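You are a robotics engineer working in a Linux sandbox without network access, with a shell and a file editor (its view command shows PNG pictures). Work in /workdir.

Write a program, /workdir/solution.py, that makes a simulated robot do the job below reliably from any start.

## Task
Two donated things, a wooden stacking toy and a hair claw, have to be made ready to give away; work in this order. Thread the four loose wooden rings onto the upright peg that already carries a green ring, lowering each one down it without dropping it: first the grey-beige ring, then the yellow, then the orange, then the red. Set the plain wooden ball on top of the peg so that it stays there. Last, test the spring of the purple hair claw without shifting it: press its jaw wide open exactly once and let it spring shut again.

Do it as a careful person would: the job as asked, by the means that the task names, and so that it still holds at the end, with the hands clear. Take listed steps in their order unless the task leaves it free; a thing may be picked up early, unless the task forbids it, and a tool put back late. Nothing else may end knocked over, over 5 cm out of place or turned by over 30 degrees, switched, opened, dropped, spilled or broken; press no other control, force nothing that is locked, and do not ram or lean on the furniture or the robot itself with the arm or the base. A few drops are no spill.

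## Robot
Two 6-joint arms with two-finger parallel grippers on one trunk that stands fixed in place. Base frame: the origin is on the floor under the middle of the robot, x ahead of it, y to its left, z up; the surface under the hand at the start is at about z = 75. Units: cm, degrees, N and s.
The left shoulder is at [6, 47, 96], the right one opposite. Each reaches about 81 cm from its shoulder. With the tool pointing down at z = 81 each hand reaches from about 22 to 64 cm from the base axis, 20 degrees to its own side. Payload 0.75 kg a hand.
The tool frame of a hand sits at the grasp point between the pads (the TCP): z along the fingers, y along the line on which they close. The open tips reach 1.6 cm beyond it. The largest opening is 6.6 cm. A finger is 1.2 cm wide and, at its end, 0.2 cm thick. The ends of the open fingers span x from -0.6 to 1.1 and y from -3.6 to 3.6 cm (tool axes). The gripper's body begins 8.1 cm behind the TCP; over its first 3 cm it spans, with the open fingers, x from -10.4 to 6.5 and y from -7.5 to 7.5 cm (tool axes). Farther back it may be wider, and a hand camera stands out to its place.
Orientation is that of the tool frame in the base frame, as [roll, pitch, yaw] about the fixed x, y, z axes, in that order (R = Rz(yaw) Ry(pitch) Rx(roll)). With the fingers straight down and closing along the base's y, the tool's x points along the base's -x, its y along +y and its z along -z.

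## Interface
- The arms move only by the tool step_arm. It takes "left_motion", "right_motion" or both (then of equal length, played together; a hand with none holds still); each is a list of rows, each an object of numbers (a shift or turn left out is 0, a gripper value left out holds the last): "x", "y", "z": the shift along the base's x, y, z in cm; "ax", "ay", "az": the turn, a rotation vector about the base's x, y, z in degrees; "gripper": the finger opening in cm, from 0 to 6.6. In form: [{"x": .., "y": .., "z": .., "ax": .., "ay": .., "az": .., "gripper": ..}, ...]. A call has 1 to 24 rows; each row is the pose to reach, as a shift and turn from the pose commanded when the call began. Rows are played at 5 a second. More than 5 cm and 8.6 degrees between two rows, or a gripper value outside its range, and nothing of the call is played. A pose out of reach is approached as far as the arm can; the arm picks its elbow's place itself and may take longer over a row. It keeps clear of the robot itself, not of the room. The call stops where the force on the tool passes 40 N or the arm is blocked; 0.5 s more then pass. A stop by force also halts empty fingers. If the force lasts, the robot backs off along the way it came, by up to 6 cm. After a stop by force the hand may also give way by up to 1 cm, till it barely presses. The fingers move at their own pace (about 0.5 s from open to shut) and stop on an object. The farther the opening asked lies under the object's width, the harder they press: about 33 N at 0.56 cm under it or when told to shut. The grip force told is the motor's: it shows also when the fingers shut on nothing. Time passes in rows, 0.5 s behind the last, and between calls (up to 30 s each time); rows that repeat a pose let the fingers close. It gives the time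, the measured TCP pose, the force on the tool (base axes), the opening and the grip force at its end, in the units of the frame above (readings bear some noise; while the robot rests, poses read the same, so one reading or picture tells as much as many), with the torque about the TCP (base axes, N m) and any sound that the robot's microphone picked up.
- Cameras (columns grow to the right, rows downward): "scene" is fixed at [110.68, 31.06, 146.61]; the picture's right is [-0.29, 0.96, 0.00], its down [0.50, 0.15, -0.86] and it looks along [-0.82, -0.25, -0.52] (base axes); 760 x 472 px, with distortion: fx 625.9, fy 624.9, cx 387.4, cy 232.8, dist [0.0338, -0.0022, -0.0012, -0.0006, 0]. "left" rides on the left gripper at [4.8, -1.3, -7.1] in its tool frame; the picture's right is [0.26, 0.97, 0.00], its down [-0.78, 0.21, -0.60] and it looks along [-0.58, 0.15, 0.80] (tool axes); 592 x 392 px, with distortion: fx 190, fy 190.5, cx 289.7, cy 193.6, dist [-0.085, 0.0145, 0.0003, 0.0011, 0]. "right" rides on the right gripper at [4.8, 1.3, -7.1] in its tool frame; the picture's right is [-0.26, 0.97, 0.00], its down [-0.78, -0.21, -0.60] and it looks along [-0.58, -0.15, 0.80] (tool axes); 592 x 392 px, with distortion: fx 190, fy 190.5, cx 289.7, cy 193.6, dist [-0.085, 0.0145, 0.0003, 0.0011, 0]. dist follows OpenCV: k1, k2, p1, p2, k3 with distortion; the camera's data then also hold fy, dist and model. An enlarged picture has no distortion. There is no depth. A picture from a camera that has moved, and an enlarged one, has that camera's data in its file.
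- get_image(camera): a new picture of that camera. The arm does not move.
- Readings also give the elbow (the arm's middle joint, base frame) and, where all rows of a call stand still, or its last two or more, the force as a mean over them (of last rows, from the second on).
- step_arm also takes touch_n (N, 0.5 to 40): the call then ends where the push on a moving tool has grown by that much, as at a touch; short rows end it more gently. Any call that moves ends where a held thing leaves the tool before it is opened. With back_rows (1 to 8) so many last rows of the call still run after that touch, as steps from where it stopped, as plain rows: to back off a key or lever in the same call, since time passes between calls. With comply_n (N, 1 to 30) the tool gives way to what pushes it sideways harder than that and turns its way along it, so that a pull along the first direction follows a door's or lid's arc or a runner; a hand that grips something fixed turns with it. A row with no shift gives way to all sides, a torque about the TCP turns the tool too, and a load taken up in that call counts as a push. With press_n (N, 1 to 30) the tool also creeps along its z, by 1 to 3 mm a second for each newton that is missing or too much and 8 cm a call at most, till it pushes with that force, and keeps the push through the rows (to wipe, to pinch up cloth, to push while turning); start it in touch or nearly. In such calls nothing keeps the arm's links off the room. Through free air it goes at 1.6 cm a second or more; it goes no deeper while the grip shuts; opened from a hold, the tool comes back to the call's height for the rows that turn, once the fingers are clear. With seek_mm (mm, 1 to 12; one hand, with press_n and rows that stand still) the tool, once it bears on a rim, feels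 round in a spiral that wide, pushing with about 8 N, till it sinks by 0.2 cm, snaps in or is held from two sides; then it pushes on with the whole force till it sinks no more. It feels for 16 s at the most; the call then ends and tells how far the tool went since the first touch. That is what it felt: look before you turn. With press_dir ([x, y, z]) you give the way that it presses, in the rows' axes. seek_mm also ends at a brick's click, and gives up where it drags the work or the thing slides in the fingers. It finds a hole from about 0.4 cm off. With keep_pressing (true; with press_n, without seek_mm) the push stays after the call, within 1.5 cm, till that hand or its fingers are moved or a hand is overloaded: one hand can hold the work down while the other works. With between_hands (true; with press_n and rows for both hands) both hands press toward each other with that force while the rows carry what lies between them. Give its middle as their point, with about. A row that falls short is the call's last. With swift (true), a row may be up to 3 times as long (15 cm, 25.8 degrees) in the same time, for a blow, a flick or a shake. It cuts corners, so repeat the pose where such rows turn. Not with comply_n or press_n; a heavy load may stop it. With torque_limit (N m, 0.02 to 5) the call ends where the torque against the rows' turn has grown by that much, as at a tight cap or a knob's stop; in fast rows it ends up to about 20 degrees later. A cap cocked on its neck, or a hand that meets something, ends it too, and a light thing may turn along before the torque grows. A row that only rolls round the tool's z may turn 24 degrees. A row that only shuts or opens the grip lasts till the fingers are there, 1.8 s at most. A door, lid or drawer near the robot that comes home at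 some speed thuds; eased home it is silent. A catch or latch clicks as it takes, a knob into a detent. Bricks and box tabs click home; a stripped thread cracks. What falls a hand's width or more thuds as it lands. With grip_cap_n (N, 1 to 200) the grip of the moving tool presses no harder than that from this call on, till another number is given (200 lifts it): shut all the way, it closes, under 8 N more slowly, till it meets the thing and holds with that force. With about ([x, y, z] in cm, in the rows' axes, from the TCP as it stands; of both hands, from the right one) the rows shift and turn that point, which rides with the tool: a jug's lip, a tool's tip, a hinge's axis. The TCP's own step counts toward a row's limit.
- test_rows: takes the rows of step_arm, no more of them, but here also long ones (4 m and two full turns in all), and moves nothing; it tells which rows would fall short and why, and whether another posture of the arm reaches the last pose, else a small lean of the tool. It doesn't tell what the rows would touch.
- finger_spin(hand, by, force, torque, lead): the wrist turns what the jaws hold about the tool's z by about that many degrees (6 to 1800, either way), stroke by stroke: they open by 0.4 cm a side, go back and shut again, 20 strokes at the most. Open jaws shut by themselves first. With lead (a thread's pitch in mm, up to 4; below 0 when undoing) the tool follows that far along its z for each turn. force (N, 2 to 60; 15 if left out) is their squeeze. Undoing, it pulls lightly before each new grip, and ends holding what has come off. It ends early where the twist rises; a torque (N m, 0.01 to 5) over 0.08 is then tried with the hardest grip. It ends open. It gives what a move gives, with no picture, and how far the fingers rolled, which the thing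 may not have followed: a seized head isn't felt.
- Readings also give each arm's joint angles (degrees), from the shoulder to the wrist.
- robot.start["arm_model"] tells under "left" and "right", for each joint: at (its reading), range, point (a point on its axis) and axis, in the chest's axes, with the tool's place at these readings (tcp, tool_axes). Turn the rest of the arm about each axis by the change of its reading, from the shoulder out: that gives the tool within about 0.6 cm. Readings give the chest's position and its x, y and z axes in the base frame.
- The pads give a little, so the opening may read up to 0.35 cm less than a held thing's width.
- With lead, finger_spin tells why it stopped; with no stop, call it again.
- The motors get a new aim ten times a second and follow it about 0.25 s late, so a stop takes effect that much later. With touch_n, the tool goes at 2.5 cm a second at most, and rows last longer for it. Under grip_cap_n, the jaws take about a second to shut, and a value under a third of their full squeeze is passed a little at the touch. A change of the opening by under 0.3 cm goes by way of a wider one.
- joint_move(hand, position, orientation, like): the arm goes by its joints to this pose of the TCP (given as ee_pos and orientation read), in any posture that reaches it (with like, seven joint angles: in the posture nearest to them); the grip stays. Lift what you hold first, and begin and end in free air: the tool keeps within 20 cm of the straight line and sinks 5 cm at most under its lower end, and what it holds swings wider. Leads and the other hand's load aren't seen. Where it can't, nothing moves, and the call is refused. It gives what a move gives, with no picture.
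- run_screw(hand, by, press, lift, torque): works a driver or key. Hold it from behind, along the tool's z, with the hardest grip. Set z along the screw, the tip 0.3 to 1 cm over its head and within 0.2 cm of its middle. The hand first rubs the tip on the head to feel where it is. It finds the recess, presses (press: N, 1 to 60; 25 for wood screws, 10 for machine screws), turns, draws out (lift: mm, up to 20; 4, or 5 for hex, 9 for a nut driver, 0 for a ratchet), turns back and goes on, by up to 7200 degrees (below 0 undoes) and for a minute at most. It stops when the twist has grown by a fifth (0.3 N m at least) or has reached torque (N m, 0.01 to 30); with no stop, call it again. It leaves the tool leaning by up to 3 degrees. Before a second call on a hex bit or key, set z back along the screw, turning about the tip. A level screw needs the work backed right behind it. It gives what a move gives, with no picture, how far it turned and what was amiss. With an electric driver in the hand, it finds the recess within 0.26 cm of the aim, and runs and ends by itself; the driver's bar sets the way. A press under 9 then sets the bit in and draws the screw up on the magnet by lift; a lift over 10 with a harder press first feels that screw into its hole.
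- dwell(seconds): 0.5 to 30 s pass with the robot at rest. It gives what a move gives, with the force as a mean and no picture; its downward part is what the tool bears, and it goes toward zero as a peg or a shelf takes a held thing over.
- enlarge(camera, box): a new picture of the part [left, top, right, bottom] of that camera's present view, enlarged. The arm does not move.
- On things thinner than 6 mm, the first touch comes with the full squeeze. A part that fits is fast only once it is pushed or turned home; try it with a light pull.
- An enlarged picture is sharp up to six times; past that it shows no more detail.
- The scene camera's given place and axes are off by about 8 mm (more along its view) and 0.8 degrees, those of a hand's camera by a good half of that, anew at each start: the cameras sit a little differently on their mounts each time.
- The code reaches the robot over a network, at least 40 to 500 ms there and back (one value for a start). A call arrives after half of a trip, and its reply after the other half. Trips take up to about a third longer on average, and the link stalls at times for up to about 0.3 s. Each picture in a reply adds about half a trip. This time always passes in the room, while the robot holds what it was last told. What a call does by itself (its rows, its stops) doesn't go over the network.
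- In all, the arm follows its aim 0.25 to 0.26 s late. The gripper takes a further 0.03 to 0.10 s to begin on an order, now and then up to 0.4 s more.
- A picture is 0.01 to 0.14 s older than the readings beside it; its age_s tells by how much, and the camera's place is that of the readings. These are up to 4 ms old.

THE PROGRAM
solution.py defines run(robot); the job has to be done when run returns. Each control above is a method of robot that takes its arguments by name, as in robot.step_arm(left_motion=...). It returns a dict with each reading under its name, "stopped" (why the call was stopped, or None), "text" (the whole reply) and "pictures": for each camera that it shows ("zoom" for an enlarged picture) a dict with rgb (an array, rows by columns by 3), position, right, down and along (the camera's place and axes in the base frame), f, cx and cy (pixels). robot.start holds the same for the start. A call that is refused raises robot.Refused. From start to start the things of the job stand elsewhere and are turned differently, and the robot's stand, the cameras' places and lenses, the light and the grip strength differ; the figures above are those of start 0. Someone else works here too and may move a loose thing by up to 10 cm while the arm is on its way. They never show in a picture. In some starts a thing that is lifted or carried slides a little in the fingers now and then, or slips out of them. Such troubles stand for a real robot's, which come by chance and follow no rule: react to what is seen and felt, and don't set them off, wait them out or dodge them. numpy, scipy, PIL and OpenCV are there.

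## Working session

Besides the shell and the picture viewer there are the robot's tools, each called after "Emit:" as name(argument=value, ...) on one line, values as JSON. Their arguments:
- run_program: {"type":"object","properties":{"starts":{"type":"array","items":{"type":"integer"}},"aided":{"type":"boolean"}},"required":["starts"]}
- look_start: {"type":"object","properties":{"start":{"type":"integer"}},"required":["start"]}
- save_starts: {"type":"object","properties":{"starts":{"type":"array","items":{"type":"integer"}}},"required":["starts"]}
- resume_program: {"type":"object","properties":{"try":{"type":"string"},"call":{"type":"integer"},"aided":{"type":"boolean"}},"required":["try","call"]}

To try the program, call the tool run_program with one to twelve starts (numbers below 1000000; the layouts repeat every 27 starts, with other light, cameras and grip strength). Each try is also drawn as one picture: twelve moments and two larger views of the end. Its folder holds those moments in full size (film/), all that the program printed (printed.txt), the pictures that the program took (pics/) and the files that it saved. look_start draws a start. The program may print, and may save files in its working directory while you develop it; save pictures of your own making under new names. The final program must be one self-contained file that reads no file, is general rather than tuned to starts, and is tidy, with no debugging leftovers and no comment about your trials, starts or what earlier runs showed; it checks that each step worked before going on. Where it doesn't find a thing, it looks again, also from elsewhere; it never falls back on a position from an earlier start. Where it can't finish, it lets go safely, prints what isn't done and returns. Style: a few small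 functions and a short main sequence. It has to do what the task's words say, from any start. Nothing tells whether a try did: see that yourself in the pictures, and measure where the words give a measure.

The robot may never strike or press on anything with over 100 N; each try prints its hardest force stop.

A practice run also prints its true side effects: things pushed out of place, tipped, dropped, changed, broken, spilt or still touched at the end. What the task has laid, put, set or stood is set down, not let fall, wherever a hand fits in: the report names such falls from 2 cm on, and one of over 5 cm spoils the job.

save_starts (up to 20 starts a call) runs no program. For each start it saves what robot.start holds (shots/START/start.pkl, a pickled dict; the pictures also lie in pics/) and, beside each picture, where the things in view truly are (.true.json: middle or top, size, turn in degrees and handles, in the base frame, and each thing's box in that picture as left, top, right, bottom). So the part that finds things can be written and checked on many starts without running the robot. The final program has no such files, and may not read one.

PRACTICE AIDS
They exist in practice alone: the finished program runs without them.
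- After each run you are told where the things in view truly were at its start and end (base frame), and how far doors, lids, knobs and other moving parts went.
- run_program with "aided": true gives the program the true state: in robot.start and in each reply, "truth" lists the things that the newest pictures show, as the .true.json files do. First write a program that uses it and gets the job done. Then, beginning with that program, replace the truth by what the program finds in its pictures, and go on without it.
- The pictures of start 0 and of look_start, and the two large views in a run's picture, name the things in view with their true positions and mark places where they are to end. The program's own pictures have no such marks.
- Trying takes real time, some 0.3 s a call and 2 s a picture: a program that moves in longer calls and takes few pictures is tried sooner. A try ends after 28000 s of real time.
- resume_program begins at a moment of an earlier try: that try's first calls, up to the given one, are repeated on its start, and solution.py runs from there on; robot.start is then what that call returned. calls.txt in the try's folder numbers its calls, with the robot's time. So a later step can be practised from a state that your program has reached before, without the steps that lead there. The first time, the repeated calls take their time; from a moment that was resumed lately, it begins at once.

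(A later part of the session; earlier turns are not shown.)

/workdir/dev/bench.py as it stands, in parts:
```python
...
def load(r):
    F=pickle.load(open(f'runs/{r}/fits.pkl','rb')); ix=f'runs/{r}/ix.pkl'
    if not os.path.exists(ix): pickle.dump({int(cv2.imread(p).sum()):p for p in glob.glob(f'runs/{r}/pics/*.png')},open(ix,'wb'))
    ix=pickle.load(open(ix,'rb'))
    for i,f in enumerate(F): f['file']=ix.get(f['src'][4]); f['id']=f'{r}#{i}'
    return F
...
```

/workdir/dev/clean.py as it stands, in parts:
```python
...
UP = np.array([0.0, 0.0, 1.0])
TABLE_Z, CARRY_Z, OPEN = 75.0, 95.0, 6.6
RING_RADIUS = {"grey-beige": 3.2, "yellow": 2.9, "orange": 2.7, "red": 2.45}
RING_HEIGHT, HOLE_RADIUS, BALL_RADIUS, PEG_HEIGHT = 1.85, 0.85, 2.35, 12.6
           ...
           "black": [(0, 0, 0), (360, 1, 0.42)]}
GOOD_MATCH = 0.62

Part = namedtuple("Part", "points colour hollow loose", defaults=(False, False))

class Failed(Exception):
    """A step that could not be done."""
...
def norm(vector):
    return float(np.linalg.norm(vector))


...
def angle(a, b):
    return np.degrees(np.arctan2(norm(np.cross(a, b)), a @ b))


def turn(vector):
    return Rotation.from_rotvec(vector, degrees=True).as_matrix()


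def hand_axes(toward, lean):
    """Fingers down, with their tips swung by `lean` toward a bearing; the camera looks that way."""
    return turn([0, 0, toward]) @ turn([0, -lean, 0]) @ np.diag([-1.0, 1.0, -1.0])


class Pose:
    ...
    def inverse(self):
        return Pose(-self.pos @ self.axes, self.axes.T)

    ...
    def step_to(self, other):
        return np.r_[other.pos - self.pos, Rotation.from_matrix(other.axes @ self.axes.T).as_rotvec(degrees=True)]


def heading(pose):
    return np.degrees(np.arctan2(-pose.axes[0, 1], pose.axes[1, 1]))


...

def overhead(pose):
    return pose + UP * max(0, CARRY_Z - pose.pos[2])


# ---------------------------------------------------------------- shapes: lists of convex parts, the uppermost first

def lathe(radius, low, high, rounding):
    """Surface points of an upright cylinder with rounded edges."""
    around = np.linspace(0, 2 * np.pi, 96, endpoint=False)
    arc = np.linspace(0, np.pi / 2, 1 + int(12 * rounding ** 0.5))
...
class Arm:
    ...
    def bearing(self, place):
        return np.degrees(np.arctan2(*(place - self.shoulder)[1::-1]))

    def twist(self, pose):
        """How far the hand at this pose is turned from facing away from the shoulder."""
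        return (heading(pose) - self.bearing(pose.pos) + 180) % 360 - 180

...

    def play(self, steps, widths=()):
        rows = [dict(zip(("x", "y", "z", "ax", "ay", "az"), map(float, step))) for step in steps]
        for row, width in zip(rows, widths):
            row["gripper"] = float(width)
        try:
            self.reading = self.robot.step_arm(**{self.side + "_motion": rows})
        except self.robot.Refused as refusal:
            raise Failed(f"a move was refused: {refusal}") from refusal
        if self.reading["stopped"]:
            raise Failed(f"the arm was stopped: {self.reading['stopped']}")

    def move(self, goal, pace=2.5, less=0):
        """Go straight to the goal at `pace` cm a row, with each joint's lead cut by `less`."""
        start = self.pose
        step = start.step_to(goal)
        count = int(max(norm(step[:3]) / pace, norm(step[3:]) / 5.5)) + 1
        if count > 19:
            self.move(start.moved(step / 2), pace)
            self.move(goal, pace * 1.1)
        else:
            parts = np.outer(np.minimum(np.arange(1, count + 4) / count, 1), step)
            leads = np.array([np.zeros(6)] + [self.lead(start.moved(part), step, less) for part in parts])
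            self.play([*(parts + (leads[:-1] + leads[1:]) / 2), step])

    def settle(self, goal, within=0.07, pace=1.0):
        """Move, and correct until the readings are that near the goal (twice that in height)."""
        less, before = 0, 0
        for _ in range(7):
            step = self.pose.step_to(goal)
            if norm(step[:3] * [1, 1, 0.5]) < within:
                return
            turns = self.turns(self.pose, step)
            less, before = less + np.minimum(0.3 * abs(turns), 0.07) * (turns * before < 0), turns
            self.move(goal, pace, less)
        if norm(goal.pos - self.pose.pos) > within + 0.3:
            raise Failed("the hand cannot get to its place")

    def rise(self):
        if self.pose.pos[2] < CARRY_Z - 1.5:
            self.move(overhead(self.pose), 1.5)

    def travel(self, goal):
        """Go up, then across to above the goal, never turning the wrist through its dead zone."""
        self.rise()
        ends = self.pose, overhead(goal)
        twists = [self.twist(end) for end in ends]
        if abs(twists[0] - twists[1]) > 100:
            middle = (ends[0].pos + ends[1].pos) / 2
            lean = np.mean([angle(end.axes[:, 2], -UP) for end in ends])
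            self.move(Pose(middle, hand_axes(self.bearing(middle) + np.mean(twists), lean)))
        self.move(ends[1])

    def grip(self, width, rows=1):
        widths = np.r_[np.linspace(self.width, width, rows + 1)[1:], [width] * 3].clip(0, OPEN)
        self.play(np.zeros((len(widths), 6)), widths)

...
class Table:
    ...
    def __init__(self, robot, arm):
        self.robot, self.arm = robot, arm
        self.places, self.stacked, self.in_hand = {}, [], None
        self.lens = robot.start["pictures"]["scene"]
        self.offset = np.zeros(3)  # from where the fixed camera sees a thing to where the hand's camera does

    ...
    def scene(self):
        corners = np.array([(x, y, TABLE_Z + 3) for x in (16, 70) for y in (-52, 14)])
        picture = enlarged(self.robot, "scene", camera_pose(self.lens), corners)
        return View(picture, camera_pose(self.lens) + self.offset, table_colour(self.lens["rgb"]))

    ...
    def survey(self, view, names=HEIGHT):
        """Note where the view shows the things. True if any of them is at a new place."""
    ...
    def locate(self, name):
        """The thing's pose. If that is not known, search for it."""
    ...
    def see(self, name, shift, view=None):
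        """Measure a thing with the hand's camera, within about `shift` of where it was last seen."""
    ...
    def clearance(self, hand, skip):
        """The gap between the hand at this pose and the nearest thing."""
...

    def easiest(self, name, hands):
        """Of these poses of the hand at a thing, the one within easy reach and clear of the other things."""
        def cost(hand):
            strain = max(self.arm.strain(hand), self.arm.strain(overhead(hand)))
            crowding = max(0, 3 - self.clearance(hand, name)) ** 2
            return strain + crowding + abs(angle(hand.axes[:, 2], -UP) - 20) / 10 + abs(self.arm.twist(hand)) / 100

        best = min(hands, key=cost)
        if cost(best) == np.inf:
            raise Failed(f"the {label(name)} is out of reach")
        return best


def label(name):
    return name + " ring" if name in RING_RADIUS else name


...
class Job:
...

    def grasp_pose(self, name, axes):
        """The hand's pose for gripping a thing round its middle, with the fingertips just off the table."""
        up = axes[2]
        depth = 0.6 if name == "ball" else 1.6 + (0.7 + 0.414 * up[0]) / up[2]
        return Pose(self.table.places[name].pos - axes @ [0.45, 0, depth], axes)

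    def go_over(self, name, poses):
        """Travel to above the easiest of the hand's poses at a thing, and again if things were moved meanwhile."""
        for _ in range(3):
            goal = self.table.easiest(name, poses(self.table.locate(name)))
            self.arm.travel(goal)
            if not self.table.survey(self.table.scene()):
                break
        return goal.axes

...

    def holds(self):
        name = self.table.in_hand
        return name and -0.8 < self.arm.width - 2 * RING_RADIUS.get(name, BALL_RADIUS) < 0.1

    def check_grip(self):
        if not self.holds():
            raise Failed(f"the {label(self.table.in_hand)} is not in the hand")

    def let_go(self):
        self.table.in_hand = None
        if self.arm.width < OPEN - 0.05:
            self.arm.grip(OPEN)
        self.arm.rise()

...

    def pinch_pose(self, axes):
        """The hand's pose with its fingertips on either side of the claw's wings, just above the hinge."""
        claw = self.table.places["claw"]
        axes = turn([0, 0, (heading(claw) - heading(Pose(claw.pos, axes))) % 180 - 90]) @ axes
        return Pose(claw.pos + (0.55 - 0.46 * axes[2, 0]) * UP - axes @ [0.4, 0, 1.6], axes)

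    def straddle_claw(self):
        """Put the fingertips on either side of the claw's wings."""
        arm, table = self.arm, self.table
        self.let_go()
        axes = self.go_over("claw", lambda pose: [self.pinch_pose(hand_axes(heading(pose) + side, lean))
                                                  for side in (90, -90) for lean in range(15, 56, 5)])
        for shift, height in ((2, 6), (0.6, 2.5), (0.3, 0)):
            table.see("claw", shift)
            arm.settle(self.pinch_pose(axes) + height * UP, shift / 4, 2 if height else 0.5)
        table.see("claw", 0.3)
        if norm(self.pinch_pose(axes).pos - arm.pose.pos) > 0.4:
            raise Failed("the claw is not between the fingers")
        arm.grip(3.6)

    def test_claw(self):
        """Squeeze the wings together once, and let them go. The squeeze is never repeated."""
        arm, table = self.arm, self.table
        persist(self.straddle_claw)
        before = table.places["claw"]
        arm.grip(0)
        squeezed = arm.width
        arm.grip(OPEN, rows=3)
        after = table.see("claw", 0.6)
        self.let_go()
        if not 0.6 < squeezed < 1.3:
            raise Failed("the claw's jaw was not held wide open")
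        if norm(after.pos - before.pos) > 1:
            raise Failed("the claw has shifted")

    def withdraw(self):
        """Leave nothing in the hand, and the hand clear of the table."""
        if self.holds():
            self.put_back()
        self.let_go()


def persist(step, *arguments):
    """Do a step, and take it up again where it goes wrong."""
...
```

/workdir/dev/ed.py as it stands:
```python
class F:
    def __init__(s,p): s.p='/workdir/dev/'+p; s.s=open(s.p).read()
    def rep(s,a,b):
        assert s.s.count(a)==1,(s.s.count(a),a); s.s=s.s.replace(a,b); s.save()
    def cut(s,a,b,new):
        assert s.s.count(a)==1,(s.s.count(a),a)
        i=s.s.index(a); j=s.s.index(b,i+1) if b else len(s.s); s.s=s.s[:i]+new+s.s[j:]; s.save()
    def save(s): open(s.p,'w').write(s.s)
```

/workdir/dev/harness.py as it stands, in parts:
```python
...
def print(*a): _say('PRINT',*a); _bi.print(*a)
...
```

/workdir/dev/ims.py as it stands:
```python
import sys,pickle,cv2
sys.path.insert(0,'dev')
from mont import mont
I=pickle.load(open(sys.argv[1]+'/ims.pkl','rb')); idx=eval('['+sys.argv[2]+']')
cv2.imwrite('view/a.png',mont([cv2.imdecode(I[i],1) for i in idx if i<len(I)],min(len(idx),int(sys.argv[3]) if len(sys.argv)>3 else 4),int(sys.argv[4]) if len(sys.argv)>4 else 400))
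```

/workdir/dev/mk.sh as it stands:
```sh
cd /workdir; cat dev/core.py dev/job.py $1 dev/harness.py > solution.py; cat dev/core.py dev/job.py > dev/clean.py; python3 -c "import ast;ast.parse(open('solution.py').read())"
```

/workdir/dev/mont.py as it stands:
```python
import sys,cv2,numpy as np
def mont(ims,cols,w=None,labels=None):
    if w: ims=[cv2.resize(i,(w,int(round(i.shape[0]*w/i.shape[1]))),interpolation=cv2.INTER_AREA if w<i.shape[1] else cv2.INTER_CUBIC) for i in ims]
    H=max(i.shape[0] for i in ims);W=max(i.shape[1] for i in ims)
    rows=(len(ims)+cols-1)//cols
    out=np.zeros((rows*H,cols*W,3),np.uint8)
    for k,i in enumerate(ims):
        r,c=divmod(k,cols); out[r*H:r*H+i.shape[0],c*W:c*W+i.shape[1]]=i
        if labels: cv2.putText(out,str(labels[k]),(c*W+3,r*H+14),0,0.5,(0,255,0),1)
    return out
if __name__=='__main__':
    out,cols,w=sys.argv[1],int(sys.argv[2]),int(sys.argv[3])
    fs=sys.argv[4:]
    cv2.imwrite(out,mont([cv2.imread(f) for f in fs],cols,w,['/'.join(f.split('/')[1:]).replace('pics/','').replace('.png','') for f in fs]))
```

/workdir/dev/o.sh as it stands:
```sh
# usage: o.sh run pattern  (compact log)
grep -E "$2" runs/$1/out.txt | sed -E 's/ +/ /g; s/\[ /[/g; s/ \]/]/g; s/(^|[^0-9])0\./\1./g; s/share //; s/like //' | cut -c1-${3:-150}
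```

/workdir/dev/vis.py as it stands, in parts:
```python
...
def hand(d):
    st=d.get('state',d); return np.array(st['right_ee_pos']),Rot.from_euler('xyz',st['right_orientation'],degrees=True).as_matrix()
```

```bash
cd /workdir && python3 - <<'E'
import sys; sys.path.insert(0,'dev')
from ed import F
c=F('core.py')
c.rep('''def overhead(pose):
    return pose + UP * max(0, CARRY_Z - pose.pos[2])
''','''def overhead(pose):
    return pose + UP * max(0, CARRY_Z - pose.pos[2])


def poised(hand, height=None, behind=0):
    """The hand drawn up and back, to the carrying height if no other is given, with its camera still on the spot."""
    way = hand.axes @ hand_axes(0, 20)[2]
    return hand + way / way[2] * (height or CARRY_Z - hand.pos[2]) + turn([0, 0, heading(hand)]) @ [-behind, 0, 0]
''')
c.cut('    def play(self','    def move(self','''    def rows(self, steps):
        return [dict(zip(("x", "y", "z", "ax", "ay", "az"), map(float, (*step[:3], *step[3:] @ self.skew)))) for step in steps]

    def play(self, steps, widths=()):
        rows = self.rows(steps)
        for row, width in zip(rows, widths):
            row["gripper"] = float(width)
        try:
            self.reading = self.robot.step_arm(**{self.side + "_motion": rows})
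        except self.robot.Refused as refusal:
            raise Failed(f"a move was refused: {refusal}") from refusal
        if self.reading["stopped"]:
            raise Failed(f"the arm was stopped: {self.reading['stopped']}")

''')
c.cut('    def settle(self','    def rise(self','''    def settle(self, goal, within=0.07, pace=1.0):
        """Move, and correct until the readings are that near the goal (twice that in height)."""
        less, before = 0, 0
        for _ in range(7):
            start = self.pose
            step = start.step_to(goal)
            if norm(step[:3] * [1, 1, 0.5]) < within:
                return
            turns = self.turns(start, step)
            less, before = less + np.minimum(0.3 * abs(turns), 0.07) * (turns * before < 0), turns
            self.move(goal, pace, less)
            if norm(step[:3]) > max(0.5, 7 * norm(self.pose.pos - start.pos)):
                raise Failed("the hand is held back")
        if norm(goal.pos - self.pose.pos) > within + 0.4:
            raise Failed("the hand does not come to rest at its place")

''')
c.cut('    def travel(self','    def grip(self','''    def route(self, goal):
        """The way across to above the goal, which never turns the wrist through its dead zone."""
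        ends = overhead(self.pose), overhead(goal)
        twists = [self.twist(end) for end in ends]
        if abs(twists[0] - twists[1]) < 100:
            return [ends[1]]
        middle = (ends[0].pos + ends[1].pos) / 2
        lean = np.mean([angle(end.axes[:, 2], -UP) for end in ends])
        return [Pose(middle, hand_axes(self.bearing(middle) + np.mean(twists), lean)), ends[1]]

    def travel(self, goal):
        self.rise()
        for pose in self.route(goal):
            self.move(pose)

    def reaches(self, path, margin):
        """Ask the robot whether the arm can travel to this path, follow it and go `margin` past its end."""
        beyond = [path[-1] + margin * np.array([x, y, -0.7]) for x, y in product((-1, 1), repeat=2)]
        rows = self.rows([self.pose.step_to(pose) for pose in self.route(path[0]) + path + beyond])
        try:
            return "fall short" not in self.robot.test_rows(**{self.side + "_motion": rows})["text"]
        except self.robot.Refused:
            return False

''')
j=F('job.py')
j.rep('''        self.places, self.stacked, self.in_hand = {}, [], None
''','''        self.places, self.stacked, self.in_hand = {}, [], None
        self.tried = []  # the hand's poses at things so far
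''')
j.cut('    def easiest(self','def label(name)','''    def easiest(self, name, paths):
        """Of these paths of the hand to a thing, one within easy reach, clear of other things and not tried in vain."""
        def cost(path):
            goal, strain = path[-1], max(map(self.arm.strain, path))
            if strain == np.inf:
                return strain
            crowding = max(0, 3 - min(self.clearance(hand, name) for hand in path[1:])) ** 2
            repeats = sum(norm(goal.step_to(hand) / [3, 3, 3, 20, 20, 20]) < 1 for hand in self.tried)
            return strain + crowding + repeats + abs(angle(goal.axes[:, 2], -UP) - 20) / 10 + abs(self.arm.twist(goal)) / 100

        costs = np.array([cost(path) for path in paths])
        for margin, index in product((1, 0), np.argsort(costs)[:np.isfinite(costs).sum()]):
            if self.arm.reaches(paths[index], margin):
                return paths[index]
        raise Failed(f"the {label(name)} is out of reach")


''')
j.cut('    def go_over(self','    def holds(self','''    def straddle(self, name, choices, hand_at, behind=0):
        """Bring the open fingers round a thing: down to `behind` it, then forward, looking all the way.

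        `choices` gives the possible axes of the hand for the thing's pose, `hand_at` the hand's pose for both.
        """
        arm, table = self.arm, self.table

        def path(pose, axes):
            goal = hand_at(pose, axes)
            return [poised(goal), *(poised(goal, height, behind) for height in (6, 2.4, 0.4)), goal]

        for _ in range(3):
            pose = table.locate(name)
            start, *_, goal = table.easiest(name, [path(pose, axes) for axes in choices(pose)])
            arm.travel(start)
            if not table.survey(table.scene()):
                break
        table.tried.append(goal)
        for stage, shift, within, pace in ((1, 2, 0.5, 2), (2, 0.6, 0.2, 1.5), (3, 0.3, 0.25, 0.5), (4, 0.3, 0.12, 0.5)):
            arm.settle(path(table.see(name, shift), goal.axes)[stage], within, pace)
        if norm(hand_at(table.see(name, 0.3), goal.axes).pos - arm.pose.pos) > 0.4:
            raise Failed(f"the {label(name)} is not between the fingers")

    def pick(self, name):
        arm, table = self.arm, self.table

        def choices(pose):
            return [hand_axes(arm.bearing(pose.pos) + twist, lean) for twist in range(-150, 151, 10) for lean in LEANS]

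        def grasp(pose, axes):
            depth = 0.6 if name == "ball" else 1.6 + (0.7 + 0.414 * axes[2, 0]) / axes[2, 2]
            return Pose(pose.pos - axes @ [0.45, 0, depth], axes)

        barely_fits = OPEN - 2 * RING_RADIUS.get(name, BALL_RADIUS) < 0.5
        self.straddle(name, choices, grasp, 2 if barely_fits else 0)
        table.in_hand, self.source, pose = name, arm.pose, table.places.pop(name)
        arm.grip(0, rows=6)
        self.held = arm.pose.inverse() @ Pose(pose.pos)
        self.held.pos[1] = 0
        self.check_grip()
        arm.move(poised(arm.pose), 1.5)

''')
j.cut('    def grasp_pose(self','    def straddle(self','')
j.cut('    def pinch_pose(self','    def withdraw(self','''    def straddle_claw(self):
        """Put the fingertips on either side of the claw's wings, just above the hinge."""
        def choices(claw):
            return [hand_axes(heading(claw) + side, lean) for side in (90, -90) for lean in LEANS]

        def pinch(claw, axes):
            axes = turn([0, 0, (heading(claw) - heading(Pose(claw.pos, axes))) % 180 - 90]) @ axes
            return Pose(claw.pos + (0.55 - 0.46 * axes[2, 0]) * UP - axes @ [0.4, 0, 1.6], axes)

        self.let_go()
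        self.straddle("claw", choices, pinch)
        self.arm.grip(3.6)

    def test_claw(self):
        """Squeeze the wings together once, and let them go. The squeeze is never repeated."""
        arm, table = self.arm, self.table
        persist(self.straddle_claw)
        before = table.places["claw"]
        arm.grip(0)
        squeezed = arm.width
        arm.grip(OPEN, rows=3)
        after = table.see("claw", 0.6)
        self.let_go()
        if not 0.6 < squeezed < 1.3:
            raise Failed("the claw's jaw was not held wide open")
        if norm(after.pos - before.pos) > 1:
            raise Failed("the claw has shifted")

''')
c=F('core.py')
c.rep('GOOD_MATCH = 0.62\n','GOOD_MATCH = 0.62\nLEANS = range(5, 56, 5)\n')
E
sh dev/mk.sh; python3 - <<'E'
import sys; sys.path.insert(0,'/workdir/dev')
from clean import *
for lean in (5,20,45):
    h=Pose([50,0,77],hand_axes(0,lean)); print(poised(h).pos, poised(h,2,2).pos)
E
```

```text
[54.82308546  0.         95.        ] [48.53589838  0.         79.        ]
[50.  0. 95.] [48.  0. 79.]
[41.60646215  0.         95.        ] [47.06738468  0.         79.        ]
```

Emit:
run_program(starts=[1,13,23,24], aided=true)

```text
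start 1: the program ran to its end; ended at 405 s after 268 calls; force stops 0; side effects: none; picture: runs/015_start1/film.png
truly, at the start (base frame, cm): stacking ring middle [58.2, -15.8, 75.9], turned -144.0 degrees; stacking peg middle [34.0, -23.0, 81.3], turned -90.0 degrees; stacking ring middle [37.0, -13.0, 75.9], turned -90.0 degrees; stacking ring middle [27.7, -32.1, 75.9], turned 46.0 degrees; stacking ring middle [24.3, -22.6, 75.9], turned 22.0 degrees; wooden ball middle [52.3, -2.1, 77.2], turned 76.0 degrees; hair claw jaw middle [30.8, 0.0, 76.7], turned to -0.0 degrees (shut 0.0, open 60.0); gift box lid middle [49.9, 27.0, 83.9], turned -88.0 degrees; stacking ring middle [34.0, -23.0, 77.7], turned -90.0 degrees; packing card middle [42.0, 59.0, 75.0], turned -90.0 degrees; ink pad middle [54.0, 55.0, 75.8], turned -90.0 degrees; nail polish bottle cap middle [48.1, -56.7, 79.5], turned -90.0 degrees; rubber stamp middle [52.0, 65.0, 78.9], turned -90.0 degrees; gift box middle [49.9, 27.0, 79.8], turned -88.0 degrees; nail polish bottle cap middle [47.5, -59.7, 79.5], turned -90.0 degrees; nail polish bottle cap middle [52.3, -55.5, 79.5], turned -90.0 degrees
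truly, at the end (base frame, cm): stacking ring middle [33.8, -23.1, 79.6], turned -142.0 degrees; stacking peg middle [34.0, -23.0, 81.3], turned -90.0 degrees; stacking ring middle [33.8, -23.1, 81.4], turned 14.0 degrees; stacking ring middle [33.8, -23.1, 83.3], turned -29.0 degrees; stacking ring middle [33.8, -23.2, 85.1], turned -81.0 degrees; wooden ball middle [33.8, -23.1, 88.3], turned 72.0 degrees; hair claw jaw middle [30.8, 0.1, 76.7], turned to -0.0 degrees (shut 0.0, open 60.0); hair claw middle [28.3, 0.1, 77.2], turned -90.0 degrees; stacking ring middle [34.0, -23.0, 77.7], turned -90.0 degrees; gift box lid middle [49.9, 27.0, 83.9], turned -88.0 degrees; packing card middle [42.0, 59.0, 75.0], turned -90.0 degrees; ink pad middle [54.0, 55.0, 75.8], turned -90.0 degrees; gift box middle [49.9, 27.0, 79.8], turned -88.0 degrees; rubber stamp middle [52.0, 65.0, 78.9], turned -90.0 degrees; kitchen scale tare button middle [63.4, 51.5, 76.9], slid to -0.0 (shut 0.0, open 0.2); song book middle [51.1, -33.0, 75.6], turned -102.0 degrees
truly, parts that move: hair claw jaw turns from 0 (shut) to 60 (open) degrees: -0 at the start, -0 to 60 on the way, -0 at the end; kitchen scale tare button slides from 0 (shut) to 2 (open) mm: -0 at the start, -0 to -0 on the way, -0 at the end; rear wheels turns from 0 (shut) to 360 (open) degrees: -0 at the start, -0 to -0 on the way, -0 at the end; front wheels turns from 0 (shut) to 360 (open) degrees: -0 at the start, -0 to -0 on the way, -0 at the end

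start 13: the program ran to its end; ended at 480 s after 219 calls; force stops 0; side effects: none; picture: runs/015_start13/film.png
truly, at the start (base frame, cm): stacking ring middle [62.0, -18.1, 75.9], turned 129.0 degrees; stacking peg middle [39.0, -23.0, 81.3], turned -90.0 degrees; stacking ring middle [40.8, -12.9, 75.9], turned -45.0 degrees; stacking ring middle [26.7, -39.5, 75.9], turned -12.0 degrees; stacking ring middle [24.6, -27.1, 75.9], turned -32.0 degrees; wooden ball middle [56.4, 4.4, 77.2], turned -108.0 degrees; hair claw jaw middle [35.8, 0.0, 76.7], turned to -0.0 degrees (shut 0.0, open 60.0); gift box lid middle [54.9, 27.0, 83.9], turned -88.0 degrees; stacking ring middle [39.0, -23.0, 77.7], turned -90.0 degrees; packing card middle [47.0, 59.0, 75.0], turned -90.0 degrees; ink pad middle [59.0, 55.0, 75.8], turned -90.0 degrees; nail polish bottle cap middle [53.1, -56.7, 79.5], turned -90.0 degrees; gift box middle [54.9, 27.0, 79.8], turned -88.0 degrees; rubber stamp middle [57.0, 65.0, 78.9], turned -90.0 degrees; nail polish bottle cap middle [52.5, -59.7, 79.5], turned -90.0 degrees; nail polish bottle cap middle [50.1, -61.8, 79.5], turned -90.0 degrees
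truly, at the end (base frame, cm): stacking ring middle [38.9, -22.9, 79.6], turned 129.0 degrees; wooden ball middle [39.1, -23.0, 88.3], turned -146.0 degrees; hair claw jaw middle [35.9, -0.1, 76.7], turned to -0.0 degrees (shut 0.0, open 60.0); hair claw middle [33.4, -0.1, 77.2], turned -90.0 degrees; gift box lid middle [54.9, 27.0, 83.9], turned -88.0 degrees; gift box middle [54.9, 27.0, 79.8], turned -88.0 degrees; packing card middle [47.0, 59.0, 75.0], turned -90.0 degrees; ink pad middle [59.0, 55.0, 75.8], turned -90.0 degrees; song book middle [56.1, -33.0, 75.6], turned -102.0 degrees; rubber stamp middle [57.0, 65.0, 78.9], turned -90.0 degrees
truly, parts that move: hair claw jaw turns from 0 (shut) to 60 (open) degrees: -0 at the start, -0 to 60 on the way, -0 at the end; rear wheels turns from 0 (shut) to 360 (open) degrees: -0 at the start, -0 to -0 on the way, -0 at the end; front wheels turns from 0 (shut) to 360 (open) degrees: -0 at the start, -0 to -0 on the way, -0 at the end

start 23: the program ran to its end; ended at 386 s after 214 calls; force stops 0; side effects: none; picture: runs/015_start23/film.png
truly, at the start (base frame, cm): stacking ring middle [51.4, -16.8, 75.9], turned 78.0 degrees; stacking peg middle [35.7, -21.9, 81.3], turned 96.0 degrees; stacking ring middle [40.6, -11.6, 75.9], turned -108.0 degrees; stacking ring middle [38.9, -35.0, 75.9], turned -84.0 degrees; stacking ring middle [22.4, -21.4, 75.9], turned 25.0 degrees; wooden ball middle [60.8, -17.2, 77.2], turned 52.0 degrees; hair claw jaw middle [35.8, 0.0, 76.7], turned to -0.0 degrees (shut 0.0, open 60.0); hair claw middle [33.4, 0.0, 77.2], turned -90.0 degrees; stacking ring middle [35.7, -21.9, 77.7], turned 96.0 degrees; gift box lid middle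 [54.9, 27.0, 83.9], turned -88.0 degrees
truly, at the end (base frame, cm): stacking ring middle [35.6, -22.0, 79.6], turned 54.0 degrees; stacking peg middle [35.7, -21.9, 81.3], turned 96.0 degrees; stacking ring middle [35.5, -22.0, 81.4], turned 7.0 degrees; stacking ring middle [35.5, -22.0, 83.3], turned -135.0 degrees; stacking ring middle [35.6, -22.0, 85.1], turned -92.0 degrees; wooden ball middle [35.6, -21.9, 88.3], turned 63.0 degrees; hair claw jaw middle [35.9, 0.0, 76.7], turned to -0.0 degrees (shut 0.0, open 60.0); hair claw middle [33.4, 0.3, 77.2], turned -98.0 degrees; stacking ring middle [35.7, -21.9, 77.7], turned 96.0 degrees; gift box lid middle [54.9, 27.0, 83.9], turned -88.0 degrees; gift box middle [54.9, 27.0, 79.8], turned -88.0 degrees; packing card middle [47.0, 59.0, 75.0], turned -90.0 degrees; rubber stamp middle [57.0, 65.0, 78.9], turned -90.0 degrees; song book middle [56.1, -33.0, 75.6], turned -102.0 degrees
truly, parts that move: hair claw jaw turns from 0 (shut) to 60 (open) degrees: -0 at the start, -0 to 60 on the way, -0 at the end; rear wheels turns from 0 (shut) to 360 (open) degrees: -0 at the start, -0 to -0 on the way, -0 at the end; front wheels turns from 0 (shut) to 360 (open) degrees: -0 at the start, -0 to -0 on the way, -0 at the end

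start 24: the program ran to its end; ended at 451 s after 274 calls; force stops 0; side effects: none; picture: runs/015_start24/film.png
truly, at the start (base frame, cm): stacking ring middle [50.4, -16.3, 75.9], turned -131.0 degrees; stacking peg middle [36.5, -25.0, 81.3], turned -64.0 degrees; stacking ring middle [41.4, -14.4, 75.9], turned 89.0 degrees; stacking ring middle [38.4, -39.2, 75.9], turned -74.0 degrees; stacking ring middle [25.3, -31.7, 75.9], turned -30.0 degrees; wooden ball middle [59.4, 0.9, 77.2], turned -79.0 degrees; hair claw jaw middle [35.8, 0.0, 76.7], turned to -0.0 degrees (shut 0.0, open 60.0); gift box lid middle [54.9, 27.0, 83.9], turned -88.0 degrees; stacking ring middle [36.5, -25.0, 77.7], turned -64.0 degrees; packing card middle [47.0, 59.0, 75.0], turned -90.0 degrees; ink pad middle [59.0, 55.0, 75.8], turned -90.0 degrees; gift box middle [54.9, 27.0, 79.8], turned -88.0 degrees; rubber stamp middle [57.0, 65.0, 78.9], turned -90.0 degrees
truly, at the end (base frame, cm): stacking ring middle [36.3, -25.1, 79.6], turned -136.0 degrees; stacking peg middle [36.5, -25.0, 81.3], turned -64.0 degrees; stacking ring middle [36.3, -25.1, 81.4], turned 91.0 degrees; stacking ring middle [36.4, -25.1, 83.3], turned -122.0 degrees; stacking ring middle [36.3, -25.0, 85.1], turned 37.0 degrees; wooden ball middle [36.5, -24.9, 88.3], turned -137.0 degrees; hair claw jaw middle [36.5, 0.3, 76.7], turned to -0.0 degrees (shut 0.0, open 60.0); hair claw middle [34.1, 0.2, 77.2], turned -87.0 degrees; stacking ring middle [36.5, -25.0, 77.7], turned -64.0 degrees; gift box lid middle [54.9, 27.0, 83.9], turned -88.0 degrees; gift box middle [54.9, 27.0, 79.8], turned -88.0 degrees; packing card middle [47.0, 59.0, 75.0], turned -90.0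 degrees; ink pad middle [59.0, 55.0, 75.8], turned -90.0 degrees; song book middle [56.1, -33.0, 75.6], turned -102.0 degrees; rubber stamp middle [57.0, 65.0, 78.9], turned -90.0 degrees
truly, parts that move: hair claw jaw turns from 0 (shut) to 60 (open) degrees: -0 at the start, -0 to 60 on the way, -0 at the end; front wheels turns from 0 (shut) to 360 (open) degrees: -0 at the start, -0 to -0 on the way, -0 at the end
Trying again: two views of the peg disagree.
Trying again: two views of the peg disagree.
Trying again: two views of the peg disagree.
Trying again: the grey-beige ring is not where it was.
Trying again: the grey-beige ring is not on the peg.
Trying again: the peg is not where it was.
Trying again: the peg is not where it was.
Trying again: the peg is not where it was.
Trying again: the peg is not where it was.
Trying again: the peg is not where it was.
```

```bash
cd /workdir && sh dev/o.sh 015_start24 'PRINT|fit#[0-9]+ peg|is_seated|calib' 130 | sed 's/true.*//' | head -70
```

```text
 1 0s fit#0 peg .84 .85 ok d [.17 -.27 -.24] [1.2 -.7 .] err [-.73 1.53 -.24] 
 2 7s > calibrate_mount
 3 7s < calibrate_mount None at [35.48 -23.61 94.47] lean 21 w 6.59
 3 7s > calibrate_skew
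 5 9s fit#7 peg .94 .96 ok d [.69 -1.81 -.16] [-1.7 1.7 .] err [-.04 -.28 -.4] 
 7 12s fit#8 peg .96 .84 ok d [.36 -.49 .1] [-1.6 1.9 -.] err [.32 -.77 -.3] 
 7 12s PRINT Trying again: two views of the peg disagree.
 8 16s > calibrate_mount
 9 16s < calibrate_mount None at [36.84 -25.64 95.02] lean 22 w 6.59
 9 16s > calibrate_skew
 11 18s fit#9 peg .96 .96 ok d [-.41 .58 -.1] [-1.5 1.6 .] err [-.09 -.2 -.39] 
 13 21s fit#10 peg .93 .84 ok d [.38 -.48 .04] [-1.5 1.9 -.] err [.3 -.68 -.35] 
 13 21s PRINT Trying again: two views of the peg disagree.
 14 24s > calibrate_mount
 15 24s < calibrate_mount None at [36.7 -25.68 94.81] lean 22 w 6.59
 15 24s > calibrate_skew
 17 27s fit#11 peg .95 .96 ok d [-.42 .44 -.02] [-1.6 1.7 -.] err [-.12 -.24 -.37] 
 19 30s fit#12 peg .94 .84 ok d [.39 -.5 .02] [-1.6 1.9 -.] err [.26 -.74 -.35] 
 19 30s PRINT Trying again: two views of the peg disagree.
 20 33s > calibrate_mount
 21 33s < calibrate_mount None at [36.86 -25.7 94.91] lean 22 w 6.59
 21 33s > calibrate_skew
 23 36s fit#13 peg .96 .96 ok d [-.36 .51 -.01] [-1.5 1.6 .] err [-.1 -.23 -.37] 
 25 38s fit#14 peg .92 .85 ok d [.39 -.45 .03] [-1.5 1.8 -.] err [.28 -.67 -.34] 
 26 38s fit#15 peg .83 .85 ok d [-1.32 1.95 -.] [1.2 -.7 .] err [-.83 1.46 -.36] 
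 26 38s < calibrate_skew None at [34.18 -21.54 95.04] lean 24 w 6.59
 27 38s fit#16 peg .85 .85 ok d [. . -.02] [1.2 -.6 .] err [.49 -.49 -.38] 
 30 47s fit#23 peg .82 .84 ok d [.08 .05 .07] [1.2 -.6 .] err [.56 -.44 -.29] 
 33 51s PRINT Trying again: the grey-beige ring is not where it was.
 35 55s fit#33 peg .86 .85 ok d [-.12 -.07 -.1] [1.3 -.9 .] err [.37 -.56 -.46] 
 38 60s fit#40 peg .75 .65 ok d [.36 .15 -.39] [-.7 3. -.] err [.84 -.34 -.75] 
 51 84s fit#55 peg .94 .99 ok d [-.23 .23 .01] [-.1 . -.] err [.26 -.26 -.35] 
 53 87s fit#57 peg .97 .99 ok d [-.01 -.05 -.07] [-.2 .2 .] err [.24 -.31 -.42] 
 55 89s fit#59 peg .90 .82 ok d [.11 .03 .09] [-.1 .2 .] err [.35 -.28 -.33] 
 57 93s fit#61 peg .91 .79 ok d [.05 -.01 .07] [-. .1 .] err [.3 -.32 -.36] 
 59 97s fit#63 peg .88 .78 ok d [.08 .1 .02] [-.5 .7 .] err [.38 -.22 -.34] 
 61 101s fit#65 peg .90 .75 ok d [-.07 -.06 .09] [.2 -.3 .] err [.3 -.28 -.25] 
 63 106s fit#67 peg .79 .75 ok d [-.06 -.02 -.09] [.4 -.6 .] err [.24 -.3 -.34] 
 65 112s > is_seated grey-beige
 67 114s fit#68 peg .87 .80 ok d [-.17 -.14 .3] [2.1 -3.8 .] err [.13 -.42 .05] 
 67 114s fit#69 peg .84 .84 ok d [.11 .03 -.03] [-.2 .3 .] err [.41 -.26 -.28] 
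 67 114s < is_seated False at [33.45 -27.77 95.47] lean 18 w 6.62
 67 114s PRINT Trying again: the grey-beige ring is not on the peg.
 68 114s fit#70 peg .69 .80 ok d [-.07 -.36 -.42] [-3.2 6.3 -.] err [.23 -.64 -.67] 
 68 114s > is_seated grey-beige
 70 121s fit#79 peg .89 .82 ok d [-.18 -.12 .31] [2.3 -4.2 -.] err [.12 -.4 .06] 
 70 121s fit#80 peg .92 .82 ok d [.1 .04 -.02] [-.2 .2 -.] err [.4 -.24 -.26] 
 70 121s < is_seated True at [33.58 -27.5 95.54] lean 18 w 6.62
 73 127s fit#81 peg .80 .89 ok d [-.24 -.45 -.14] [2.3 -2.3 .] err [.16 -.69 -.4] 
 90 154s fit#94 peg .95 .99 ok d [-.12 -.06 -.17] [-.3 1.1 .] err [.28 -.3 -.43] 
 92 157s fit#96 peg .96 1.00 ok d [-.03 -.05 .06] [-.4 .9 -.] err [.25 -.35 -.37] 
 94 160s fit#98 peg .91 .81 ok d [-.34 -.14 .06] [1.2 -2.7 .] err [-.09 -.49 -.31] 
 96 164s fit#100 peg .89 .79 ok d [-.21 -.07 .09] [.9 -1.9 -.] err [.03 -.43 -.28] 
 98 167s fit#102 peg .91 .77 ok d [-.1 -.02 -.01] [. -.4 -.] err [-.06 -.45 -.29] 
100 171s fit#104 peg .94 .74 ok d [.05 -.04 .21] [-. .5 .] err [-.01 -.49 -.08] 
102 176s fit#106 peg .86 .73 ok d [.05 .06 -.11] [-.3 .4 -.] err [.04 -.43 -.19] 
104 182s > is_seated yellow
106 184s fit#107 peg .67 .61 ok d [.3 .18 -.09] [-.1 -. -.] err [.29 -.31 -.16] 
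106 184s fit#108 peg .84 .83 ok d [.19 .12 -.34] [.4 -.9 -.] err [.18 -.37 -.42] 
106 184s < is_seated True at [33.12 -27.94 95.51] lean 18 w 6.6
109 191s fit#109 peg .83 .90 ok d [-.34 -.51 -.29] [1.7 -1.4 .] err [-.16 -.88 -.71] 
122 213s fit#120 peg .88 .92 ok d [.17 .09 -.01] [-1. 1.8 .] err [.35 -.28 -.43] 
124 216s fit#122 peg .90 .93 ok d [-.06 -. .02] [-.7 1.6 -.] err [.29 -.28 -.41] 
131 228s fit#124 peg .86 .79 ok d [-.29 -.15 .01] [1.3 -2.8 .] err [-. -.43 -.4] 
133 232s fit#126 peg .89 .77 ok d [-.33 -.11 .03] [1.2 -2.8 -.] err [-.04 -.39 -.38] 
135 236s fit#128 peg .93 .79 ok d [-.08 -.11 .05] [.2 -.3 -.] err [-.12 -.5 -.33] 
137 240s fit#130 peg .84 .76 ok d [-.21 -.08 .25] [.4 -.5 -.] err [-.23 -.59 -.18] 
139 247s > is_seated orange
141 249s fit#131 peg .70 .66 ok d [.18 .08 .] [.5 -1.1 -.] err [.07 -.42 -.33] 
141 249s fit#132 peg .88 .86 ok d [.29 .14 -.03] [.2 -.6 -.] err [.17 -.36 -.36] 
```

```bash
cd /workdir && sh dev/o.sh 015_start24 'PRINT|fit#[0-9]+ peg|is_seated|align' 130 | sed 's/true.*//' | awk '$1>150' | head -48; python3 dev/ims.py runs/015_start24 "7,8,68,69" 4 420
```

```text
159 277s > align 35.203593364075694
161 281s fit#143 peg .89 .91 ok d [.08 .07 -.03] [-.7 1.4 -.] err [.25 -.3 -.39] 
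163 284s fit#145 peg .90 .86 ok d [-.06 .01 .03] [-.6 1.3 -.] err [.19 -.29 -.37] 
165 290s < align None at [36.68 -25.31 89.8] lean 18 w 4.59
166 290s fit#147 peg .94 .81 ok d [-.14 -.12 -.01] [.9 -2.3 .] err [.05 -.41 -.38] 
168 294s fit#149 peg .93 .80 ok d [-.17 -.1 .02] [1. -2.1 .] err [.02 -.39 -.35] 
170 298s fit#151 peg .93 .82 ok d [-.03 -.06 .04] [.1 -. -.] err [-.01 -.45 -.31] 
172 305s > is_seated red
174 307s fit#152 peg .75 .69 ok d [.07 -. .02] [.5 -.9 -.] err [.09 -.4 -.32] 
174 307s fit#153 peg .84 .84 ok d [.16 .05 -.07] [.2 -.6 -.] err [.18 -.34 -.42] 
174 307s < is_seated True at [33.2 -27.79 95.4] lean 18 w 6.56
189 316s fit#154 peg .62 .57 NO d [-.29 -.54 -.48] [.8 .9 -.] err [-.11 -.87 -.9] 
202 340s > align 5.220358456992933
204 342s fit#163 peg .00 .00 NO d [. . .] [. . .] err [.18 -.34 -.42] 
204 342s PRINT Trying again: the peg is not where it was.
205 342s fit#164 peg .78 .90 ok d [-.27 -.13 -.64] [1.1 -.7 -.] err [.03 -.73 -.64] 
205 342s > align 4.867968472727213
207 348s fit#167 peg .00 .00 NO d [. . .] [. . .] err [.03 -.73 -.64] 
207 348s PRINT Trying again: the peg is not where it was.
208 348s fit#168 peg .79 .90 ok d [-.28 -.14 -.65] [1.1 -.7 -.] err [.02 -.74 -.65] 
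208 348s > align 4.86219440283805
210 354s fit#171 peg .00 .00 NO d [. . .] [. . .] err [.02 -.74 -.65] 
210 354s PRINT Trying again: the peg is not where it was.
211 354s fit#172 peg .79 .90 ok d [-.27 -.13 -.65] [1.1 -.6 -.] err [.03 -.73 -.65] 
211 354s > align 4.861519572352492
213 360s fit#175 peg .00 .00 NO d [. . .] [. . .] err [.03 -.73 -.65] 
213 360s PRINT Trying again: the peg is not where it was.
214 360s fit#176 peg .78 .90 ok d [-.28 -.13 -.65] [1.1 -.8 -.] err [.02 -.73 -.65] 
214 360s > align 4.8661192460211
216 367s fit#179 peg .00 .00 NO d [. . .] [. . .] err [.02 -.73 -.65] 
216 367s PRINT Trying again: the peg is not where it was.
217 367s fit#180 peg .80 .90 ok d [-.28 -.14 -.65] [1.1 -.7 -.] err [.02 -.74 -.65] 
217 367s > align 4.86633353993998
219 376s fit#183 peg .91 .93 ok d [.88 2. .56] [1.9 1.6 .] err [.9 1.26 -.09] 
221 382s fit#185 peg .83 .88 ok d [-.24 -.51 -.28] [1.9 2.8 -.] err [.67 .75 -.37] 
224 389s < align None at [36.89 -24.21 90.87] lean 55 w 4.33
225 389s fit#187 peg .79 .82 ok d [-.3 -.08 -.09] [-.4 -3.2 .] err [.37 .67 -.46] 
227 394s fit#189 peg .91 .87 ok d [-.32 -.18 -.1] [-.4 -2.6 -.] err [.34 .56 -.47] 
229 397s fit#191 peg .90 .88 ok d [-.01 -.05 -.01] [. -.1 .] err [.33 .51 -.49] 
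231 404s > is_seated ball
233 406s fit#192 peg .76 .71 ok d [1.13 .14 .81] [2.5 -3.6 -.] err [1.47 .7 .34] 
233 406s fit#193 peg .89 .85 ok d [1.2 .28 .88] [1.7 -3.1 .] err [1.54 .85 .41] 
233 406s < is_seated True at [33.87 -26.46 95.3] lean 22 w 6.54
245 420s fit#194 peg .72 .90 ok d [-1.01 -1.21 -.54] [-1.5 3.3 .] err [.54 -.36 -.13] 
```

View /workdir/view/a.png

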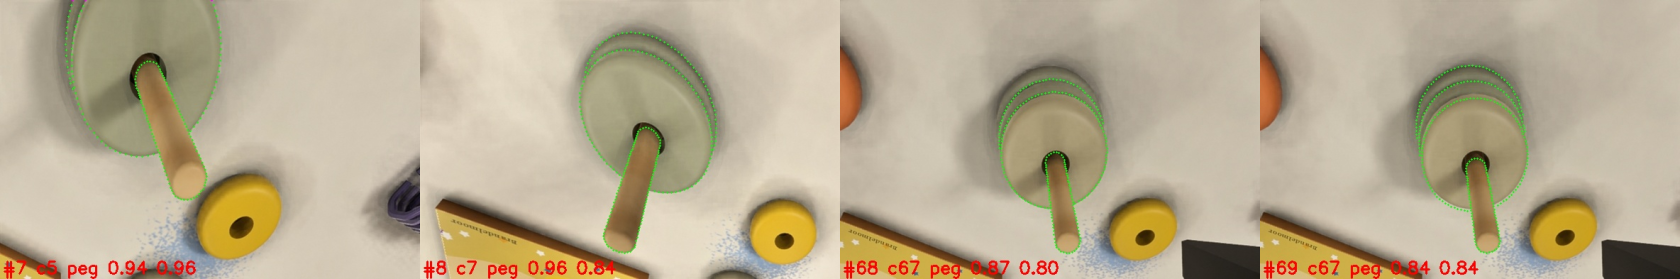

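```bash
cd /workdir && python3 - <<'E'
import pickle,sys
sys.path.insert(0,'dev')
from clean import *
np.set_printoptions(precision=1,suppress=True)
L=pickle.load(open('runs/015_start24/log.pkl','rb'))
print(L[0][2]['arm_model']['right']['range'])
for i in range(174,236):
    n,k,r=L[i]
    if n=='test_rows': print(i,r['text'][28:190])
    elif 'right_joint angles' in r and i in (188,191,197,199,201,202,203,206,215,218,220,223,228,230,231,232): print(i,r['right_ee_pos'],r['right_joint angles'])
E
sh dev/o.sh 015_start24 '^(18[89]|19[0-9]|20[0-4]|21[89]) ' 130 | grep -v 'survey\|claw' | sed 's/true.*//;s/F .*//'; python3 dev/ims.py runs/015_start24 "163,183,185,187" 4 420
```

```text
[[-175.0, 175.0], [-104.0, 70.0], [0.0, 0.0], [2.0, 178.0], [-175.0, 175.0], [-105.0, 126.0], [-175.0, 175.0]]
175  row 10 (row 10: joint 2 at its end (1 is at the shoulder); short by 2.0 cm and 0.0 degrees; no clear posture reaches the last pose from here; it does with the to
176  row 10 (row 10: joint 2 at its end (1 is at the shoulder); short by 2.2 cm and 0.0 degrees; no clear posture reaches the last pose from here; it does with the to
177  row 9, 10 (row 9: joint 2 at its end (1 is at the shoulder); short by 1.0 cm and 0.0 degrees; no clear posture reaches the last pose from here; it does with the 
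178  row 10 (row 10: joint 2 at its end (1 is at the shoulder); short by 1.8 cm and 0.0 degrees; another posture of the arm reaches the last pose)
179  row 10 (row 10: joint 2 at its end (1 is at the shoulder); short by 2.2 cm and 0.0 degrees; another posture of the arm reaches the last pose)
180  row 10 (row 10: joint 2 at its end (1 is at the shoulder); short by 0.9 cm and 0.0 degrees; no clear posture reaches the last pose from here; it does with the to
181  row 10 (row 10: joint 2 at its end (1 is at the shoulder); short by 0.7 cm and 0.0 degrees; no clear posture reaches the last pose from here; it does with the to
182  row 10 (row 10: joint 2 at its end (1 is at the shoulder); short by 0.4 cm and 0.0 degrees; no clear posture reaches the last pose from here; it does with the to
183  row 10 (row 10: joint 2 at its end (1 is at the shoulder); short by 1.1 cm and 0.0 degrees; no clear posture reaches the last pose from here; it does with the to
184  row 10 (row 10: joint 2 at its end (1 is at the shoulder); short by 0.7 cm and 0.0 degrees; no clear posture reaches the last pose from here; it does with the to
185  row 8, 10 (row 8: joint 2 at its end (1 is at the shoulder); short by 0.3 cm and 0.0 degrees; no clear posture reaches the last pose from here; it does with the 
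186  row 9, 10 (row 9: joint 2 at its end (1 is at the shoulder); short by 2.6 cm and 0.0 degrees; no clear posture reaches the last pose from here)
187 
188 [53.69, -10.73, 94.01] [28.6, 28.1, 0.0, 88.6, 61.2, 31.0, -78.0]
191 [57.27, -2.2, 83.3] [35.1, 51.9, 0.0, 66.8, 61.3, 24.3, -75.2]
197 [59.26, 0.69, 77.89] [36.2, 65.9, 0.0, 49.3, 54.5, 25.5, -67.1]
199 [59.34, 0.98, 77.76] [36.4, 66.5, 0.0, 48.7, 56.2, 24.9, -68.9]
201 [59.33, 1.01, 77.81] [36.4, 66.4, 0.0, 48.8, 56.6, 24.9, -69.5]
202 [53.77, -9.53, 95.37] [30.0, 27.8, 0.0, 86.8, 59.0, 30.1, -75.0]
203 [42.8, -15.6, 96.37] [39.7, 3.6, 0.0, 121.7, 57.3, 2.1, -58.9]
206 [42.54, -15.71, 96.33] [40.0, 3.2, 0.0, 122.3, 53.5, 1.7, -55.1]
215 [42.1, -16.08, 96.35] [40.4, 2.2, 0.0, 123.7, 52.6, 0.5, -53.5]
218 [22.52, -26.94, 97.25] [89.6, -21.3, 0.0, 147.1, 117.4, -67.7, -63.9]
220 [36.61, -23.81, 92.44] [56.4, -0.4, 0.0, 136.7, 95.2, -39.6, -60.4]
223 [36.95, -24.16, 90.99] [55.3, 1.8, 0.0, 138.3, 88.8, -38.6, -53.9]
228 [36.68, -24.3, 89.15] [55.8, 5.0, 0.0, 139.5, 83.8, -39.5, -46.9]
230 [36.65, -24.23, 89.21] [56.0, 5.0, 0.0, 139.5, 83.9, -39.7, -46.9]
231 [36.75, -23.99, 94.82] [55.9, -4.5, 0.0, 135.7, 99.9, -39.6, -67.6]
232 [33.87, -26.46, 95.3] [38.4, -10.1, 0.0, 124.8, 175.3, -45.7, -171.7]
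235  row 1, 2, 3, 4, 5, 6, 7, 8, 9, 10 (row 1: joint 4, 6 at its end (1 is at the shoulder); short by 23.4 cm and 54.0 degrees; another posture of the arm reaches the
188 316s mv [20.43 16.99 -.4] miss [.06 .07 -.99] 
189 316s fit#154 peg .62 .57 NO d [-.29 -.54 -.48] [.8 .9 -.] err [-.11 -.87 -.9] 
189 316s fit#155 ball 1.00 1.00 ok d [-.56 -.24 -.97] [-. . .] err [-.3 -.92 -1.49] 
190 316s fit#157 ball .89 1.00 ok d [-.02 1.8 .56] [. . -.] err [.23 1.12 .04] 
191 322s mv [3.81 8.86 -10.06] miss [-.23 -.33 -.65] 
192 323s mv [.23 .33 .65] miss [-.05 .04 .08] 
193 323s fit#158 ball .94 1.00 ok d [-.1 -.54 -.24] [. -. -.] err [.13 .59 -.2] 
194 326s mv [1.16 1.64 -3.92] miss [-.24 .01 -.12] 
195 328s mv [.24 -.01 .12] miss [.03 .11 .07] 
196 328s fit#159 ball .85 .94 ok d [-.03 -.17 -.03] [-. -. .] err [.1 .42 -.23] 
197 331s mv [.61 .95 -2.1] miss [.01 -.18 -.19] 
198 331s fit#160 ball .97 .93 ok d [-.06 -.17 -.07] [. . -.] err [.04 .25 -.3] 
199 333s mv [.07 .25 -.28] miss [.01 .04 .15] 
200 333s fit#161 ball .96 .92 ok d [.01 .03 .02] [. -. .] err [.06 .27 -.28] 
201 336s grip (0,) 4.34 31.6 [59.33 1.01 77.81]
202 340s mv [-5.92 -10.75 17.19] miss [.36 .21 .37] 
202 340s < pick None at [53.77 -9.53 95.37] lean 56 w 4.34
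202 340s > align 5.220358456992933
203 342s !! None ["right hand out of reach, approached as far as the arm can: row 6 (row 6: the arm can't take that pose from this
203 342s mv [-31.07 -17.1 .9] miss [20.1 11.03 .1] 
204 342s fit#162 ball .95 .86 ok d [-.02 -.11 -.01] [. -. .] err [.14 .33 -.43] 
204 342s fit#163 peg .00 .00 NO d [. . .] [. . .] err [.18 -.34 -.42] 
204 342s PRINT Trying again: the peg is not where it was.
218 376s mv [-19.48 -10.79 -.3] miss [-.1 -.07 1.2] 
219 376s fit#182 ball .86 .79 ok d [.06 . .01] [-. . -.] err [.42 .7 -.34] 
219 376s fit#183 peg .91 .93 ok d [.88 2. .56] [1.9 1.6 .] err [.9 1.26 -.09] 
```

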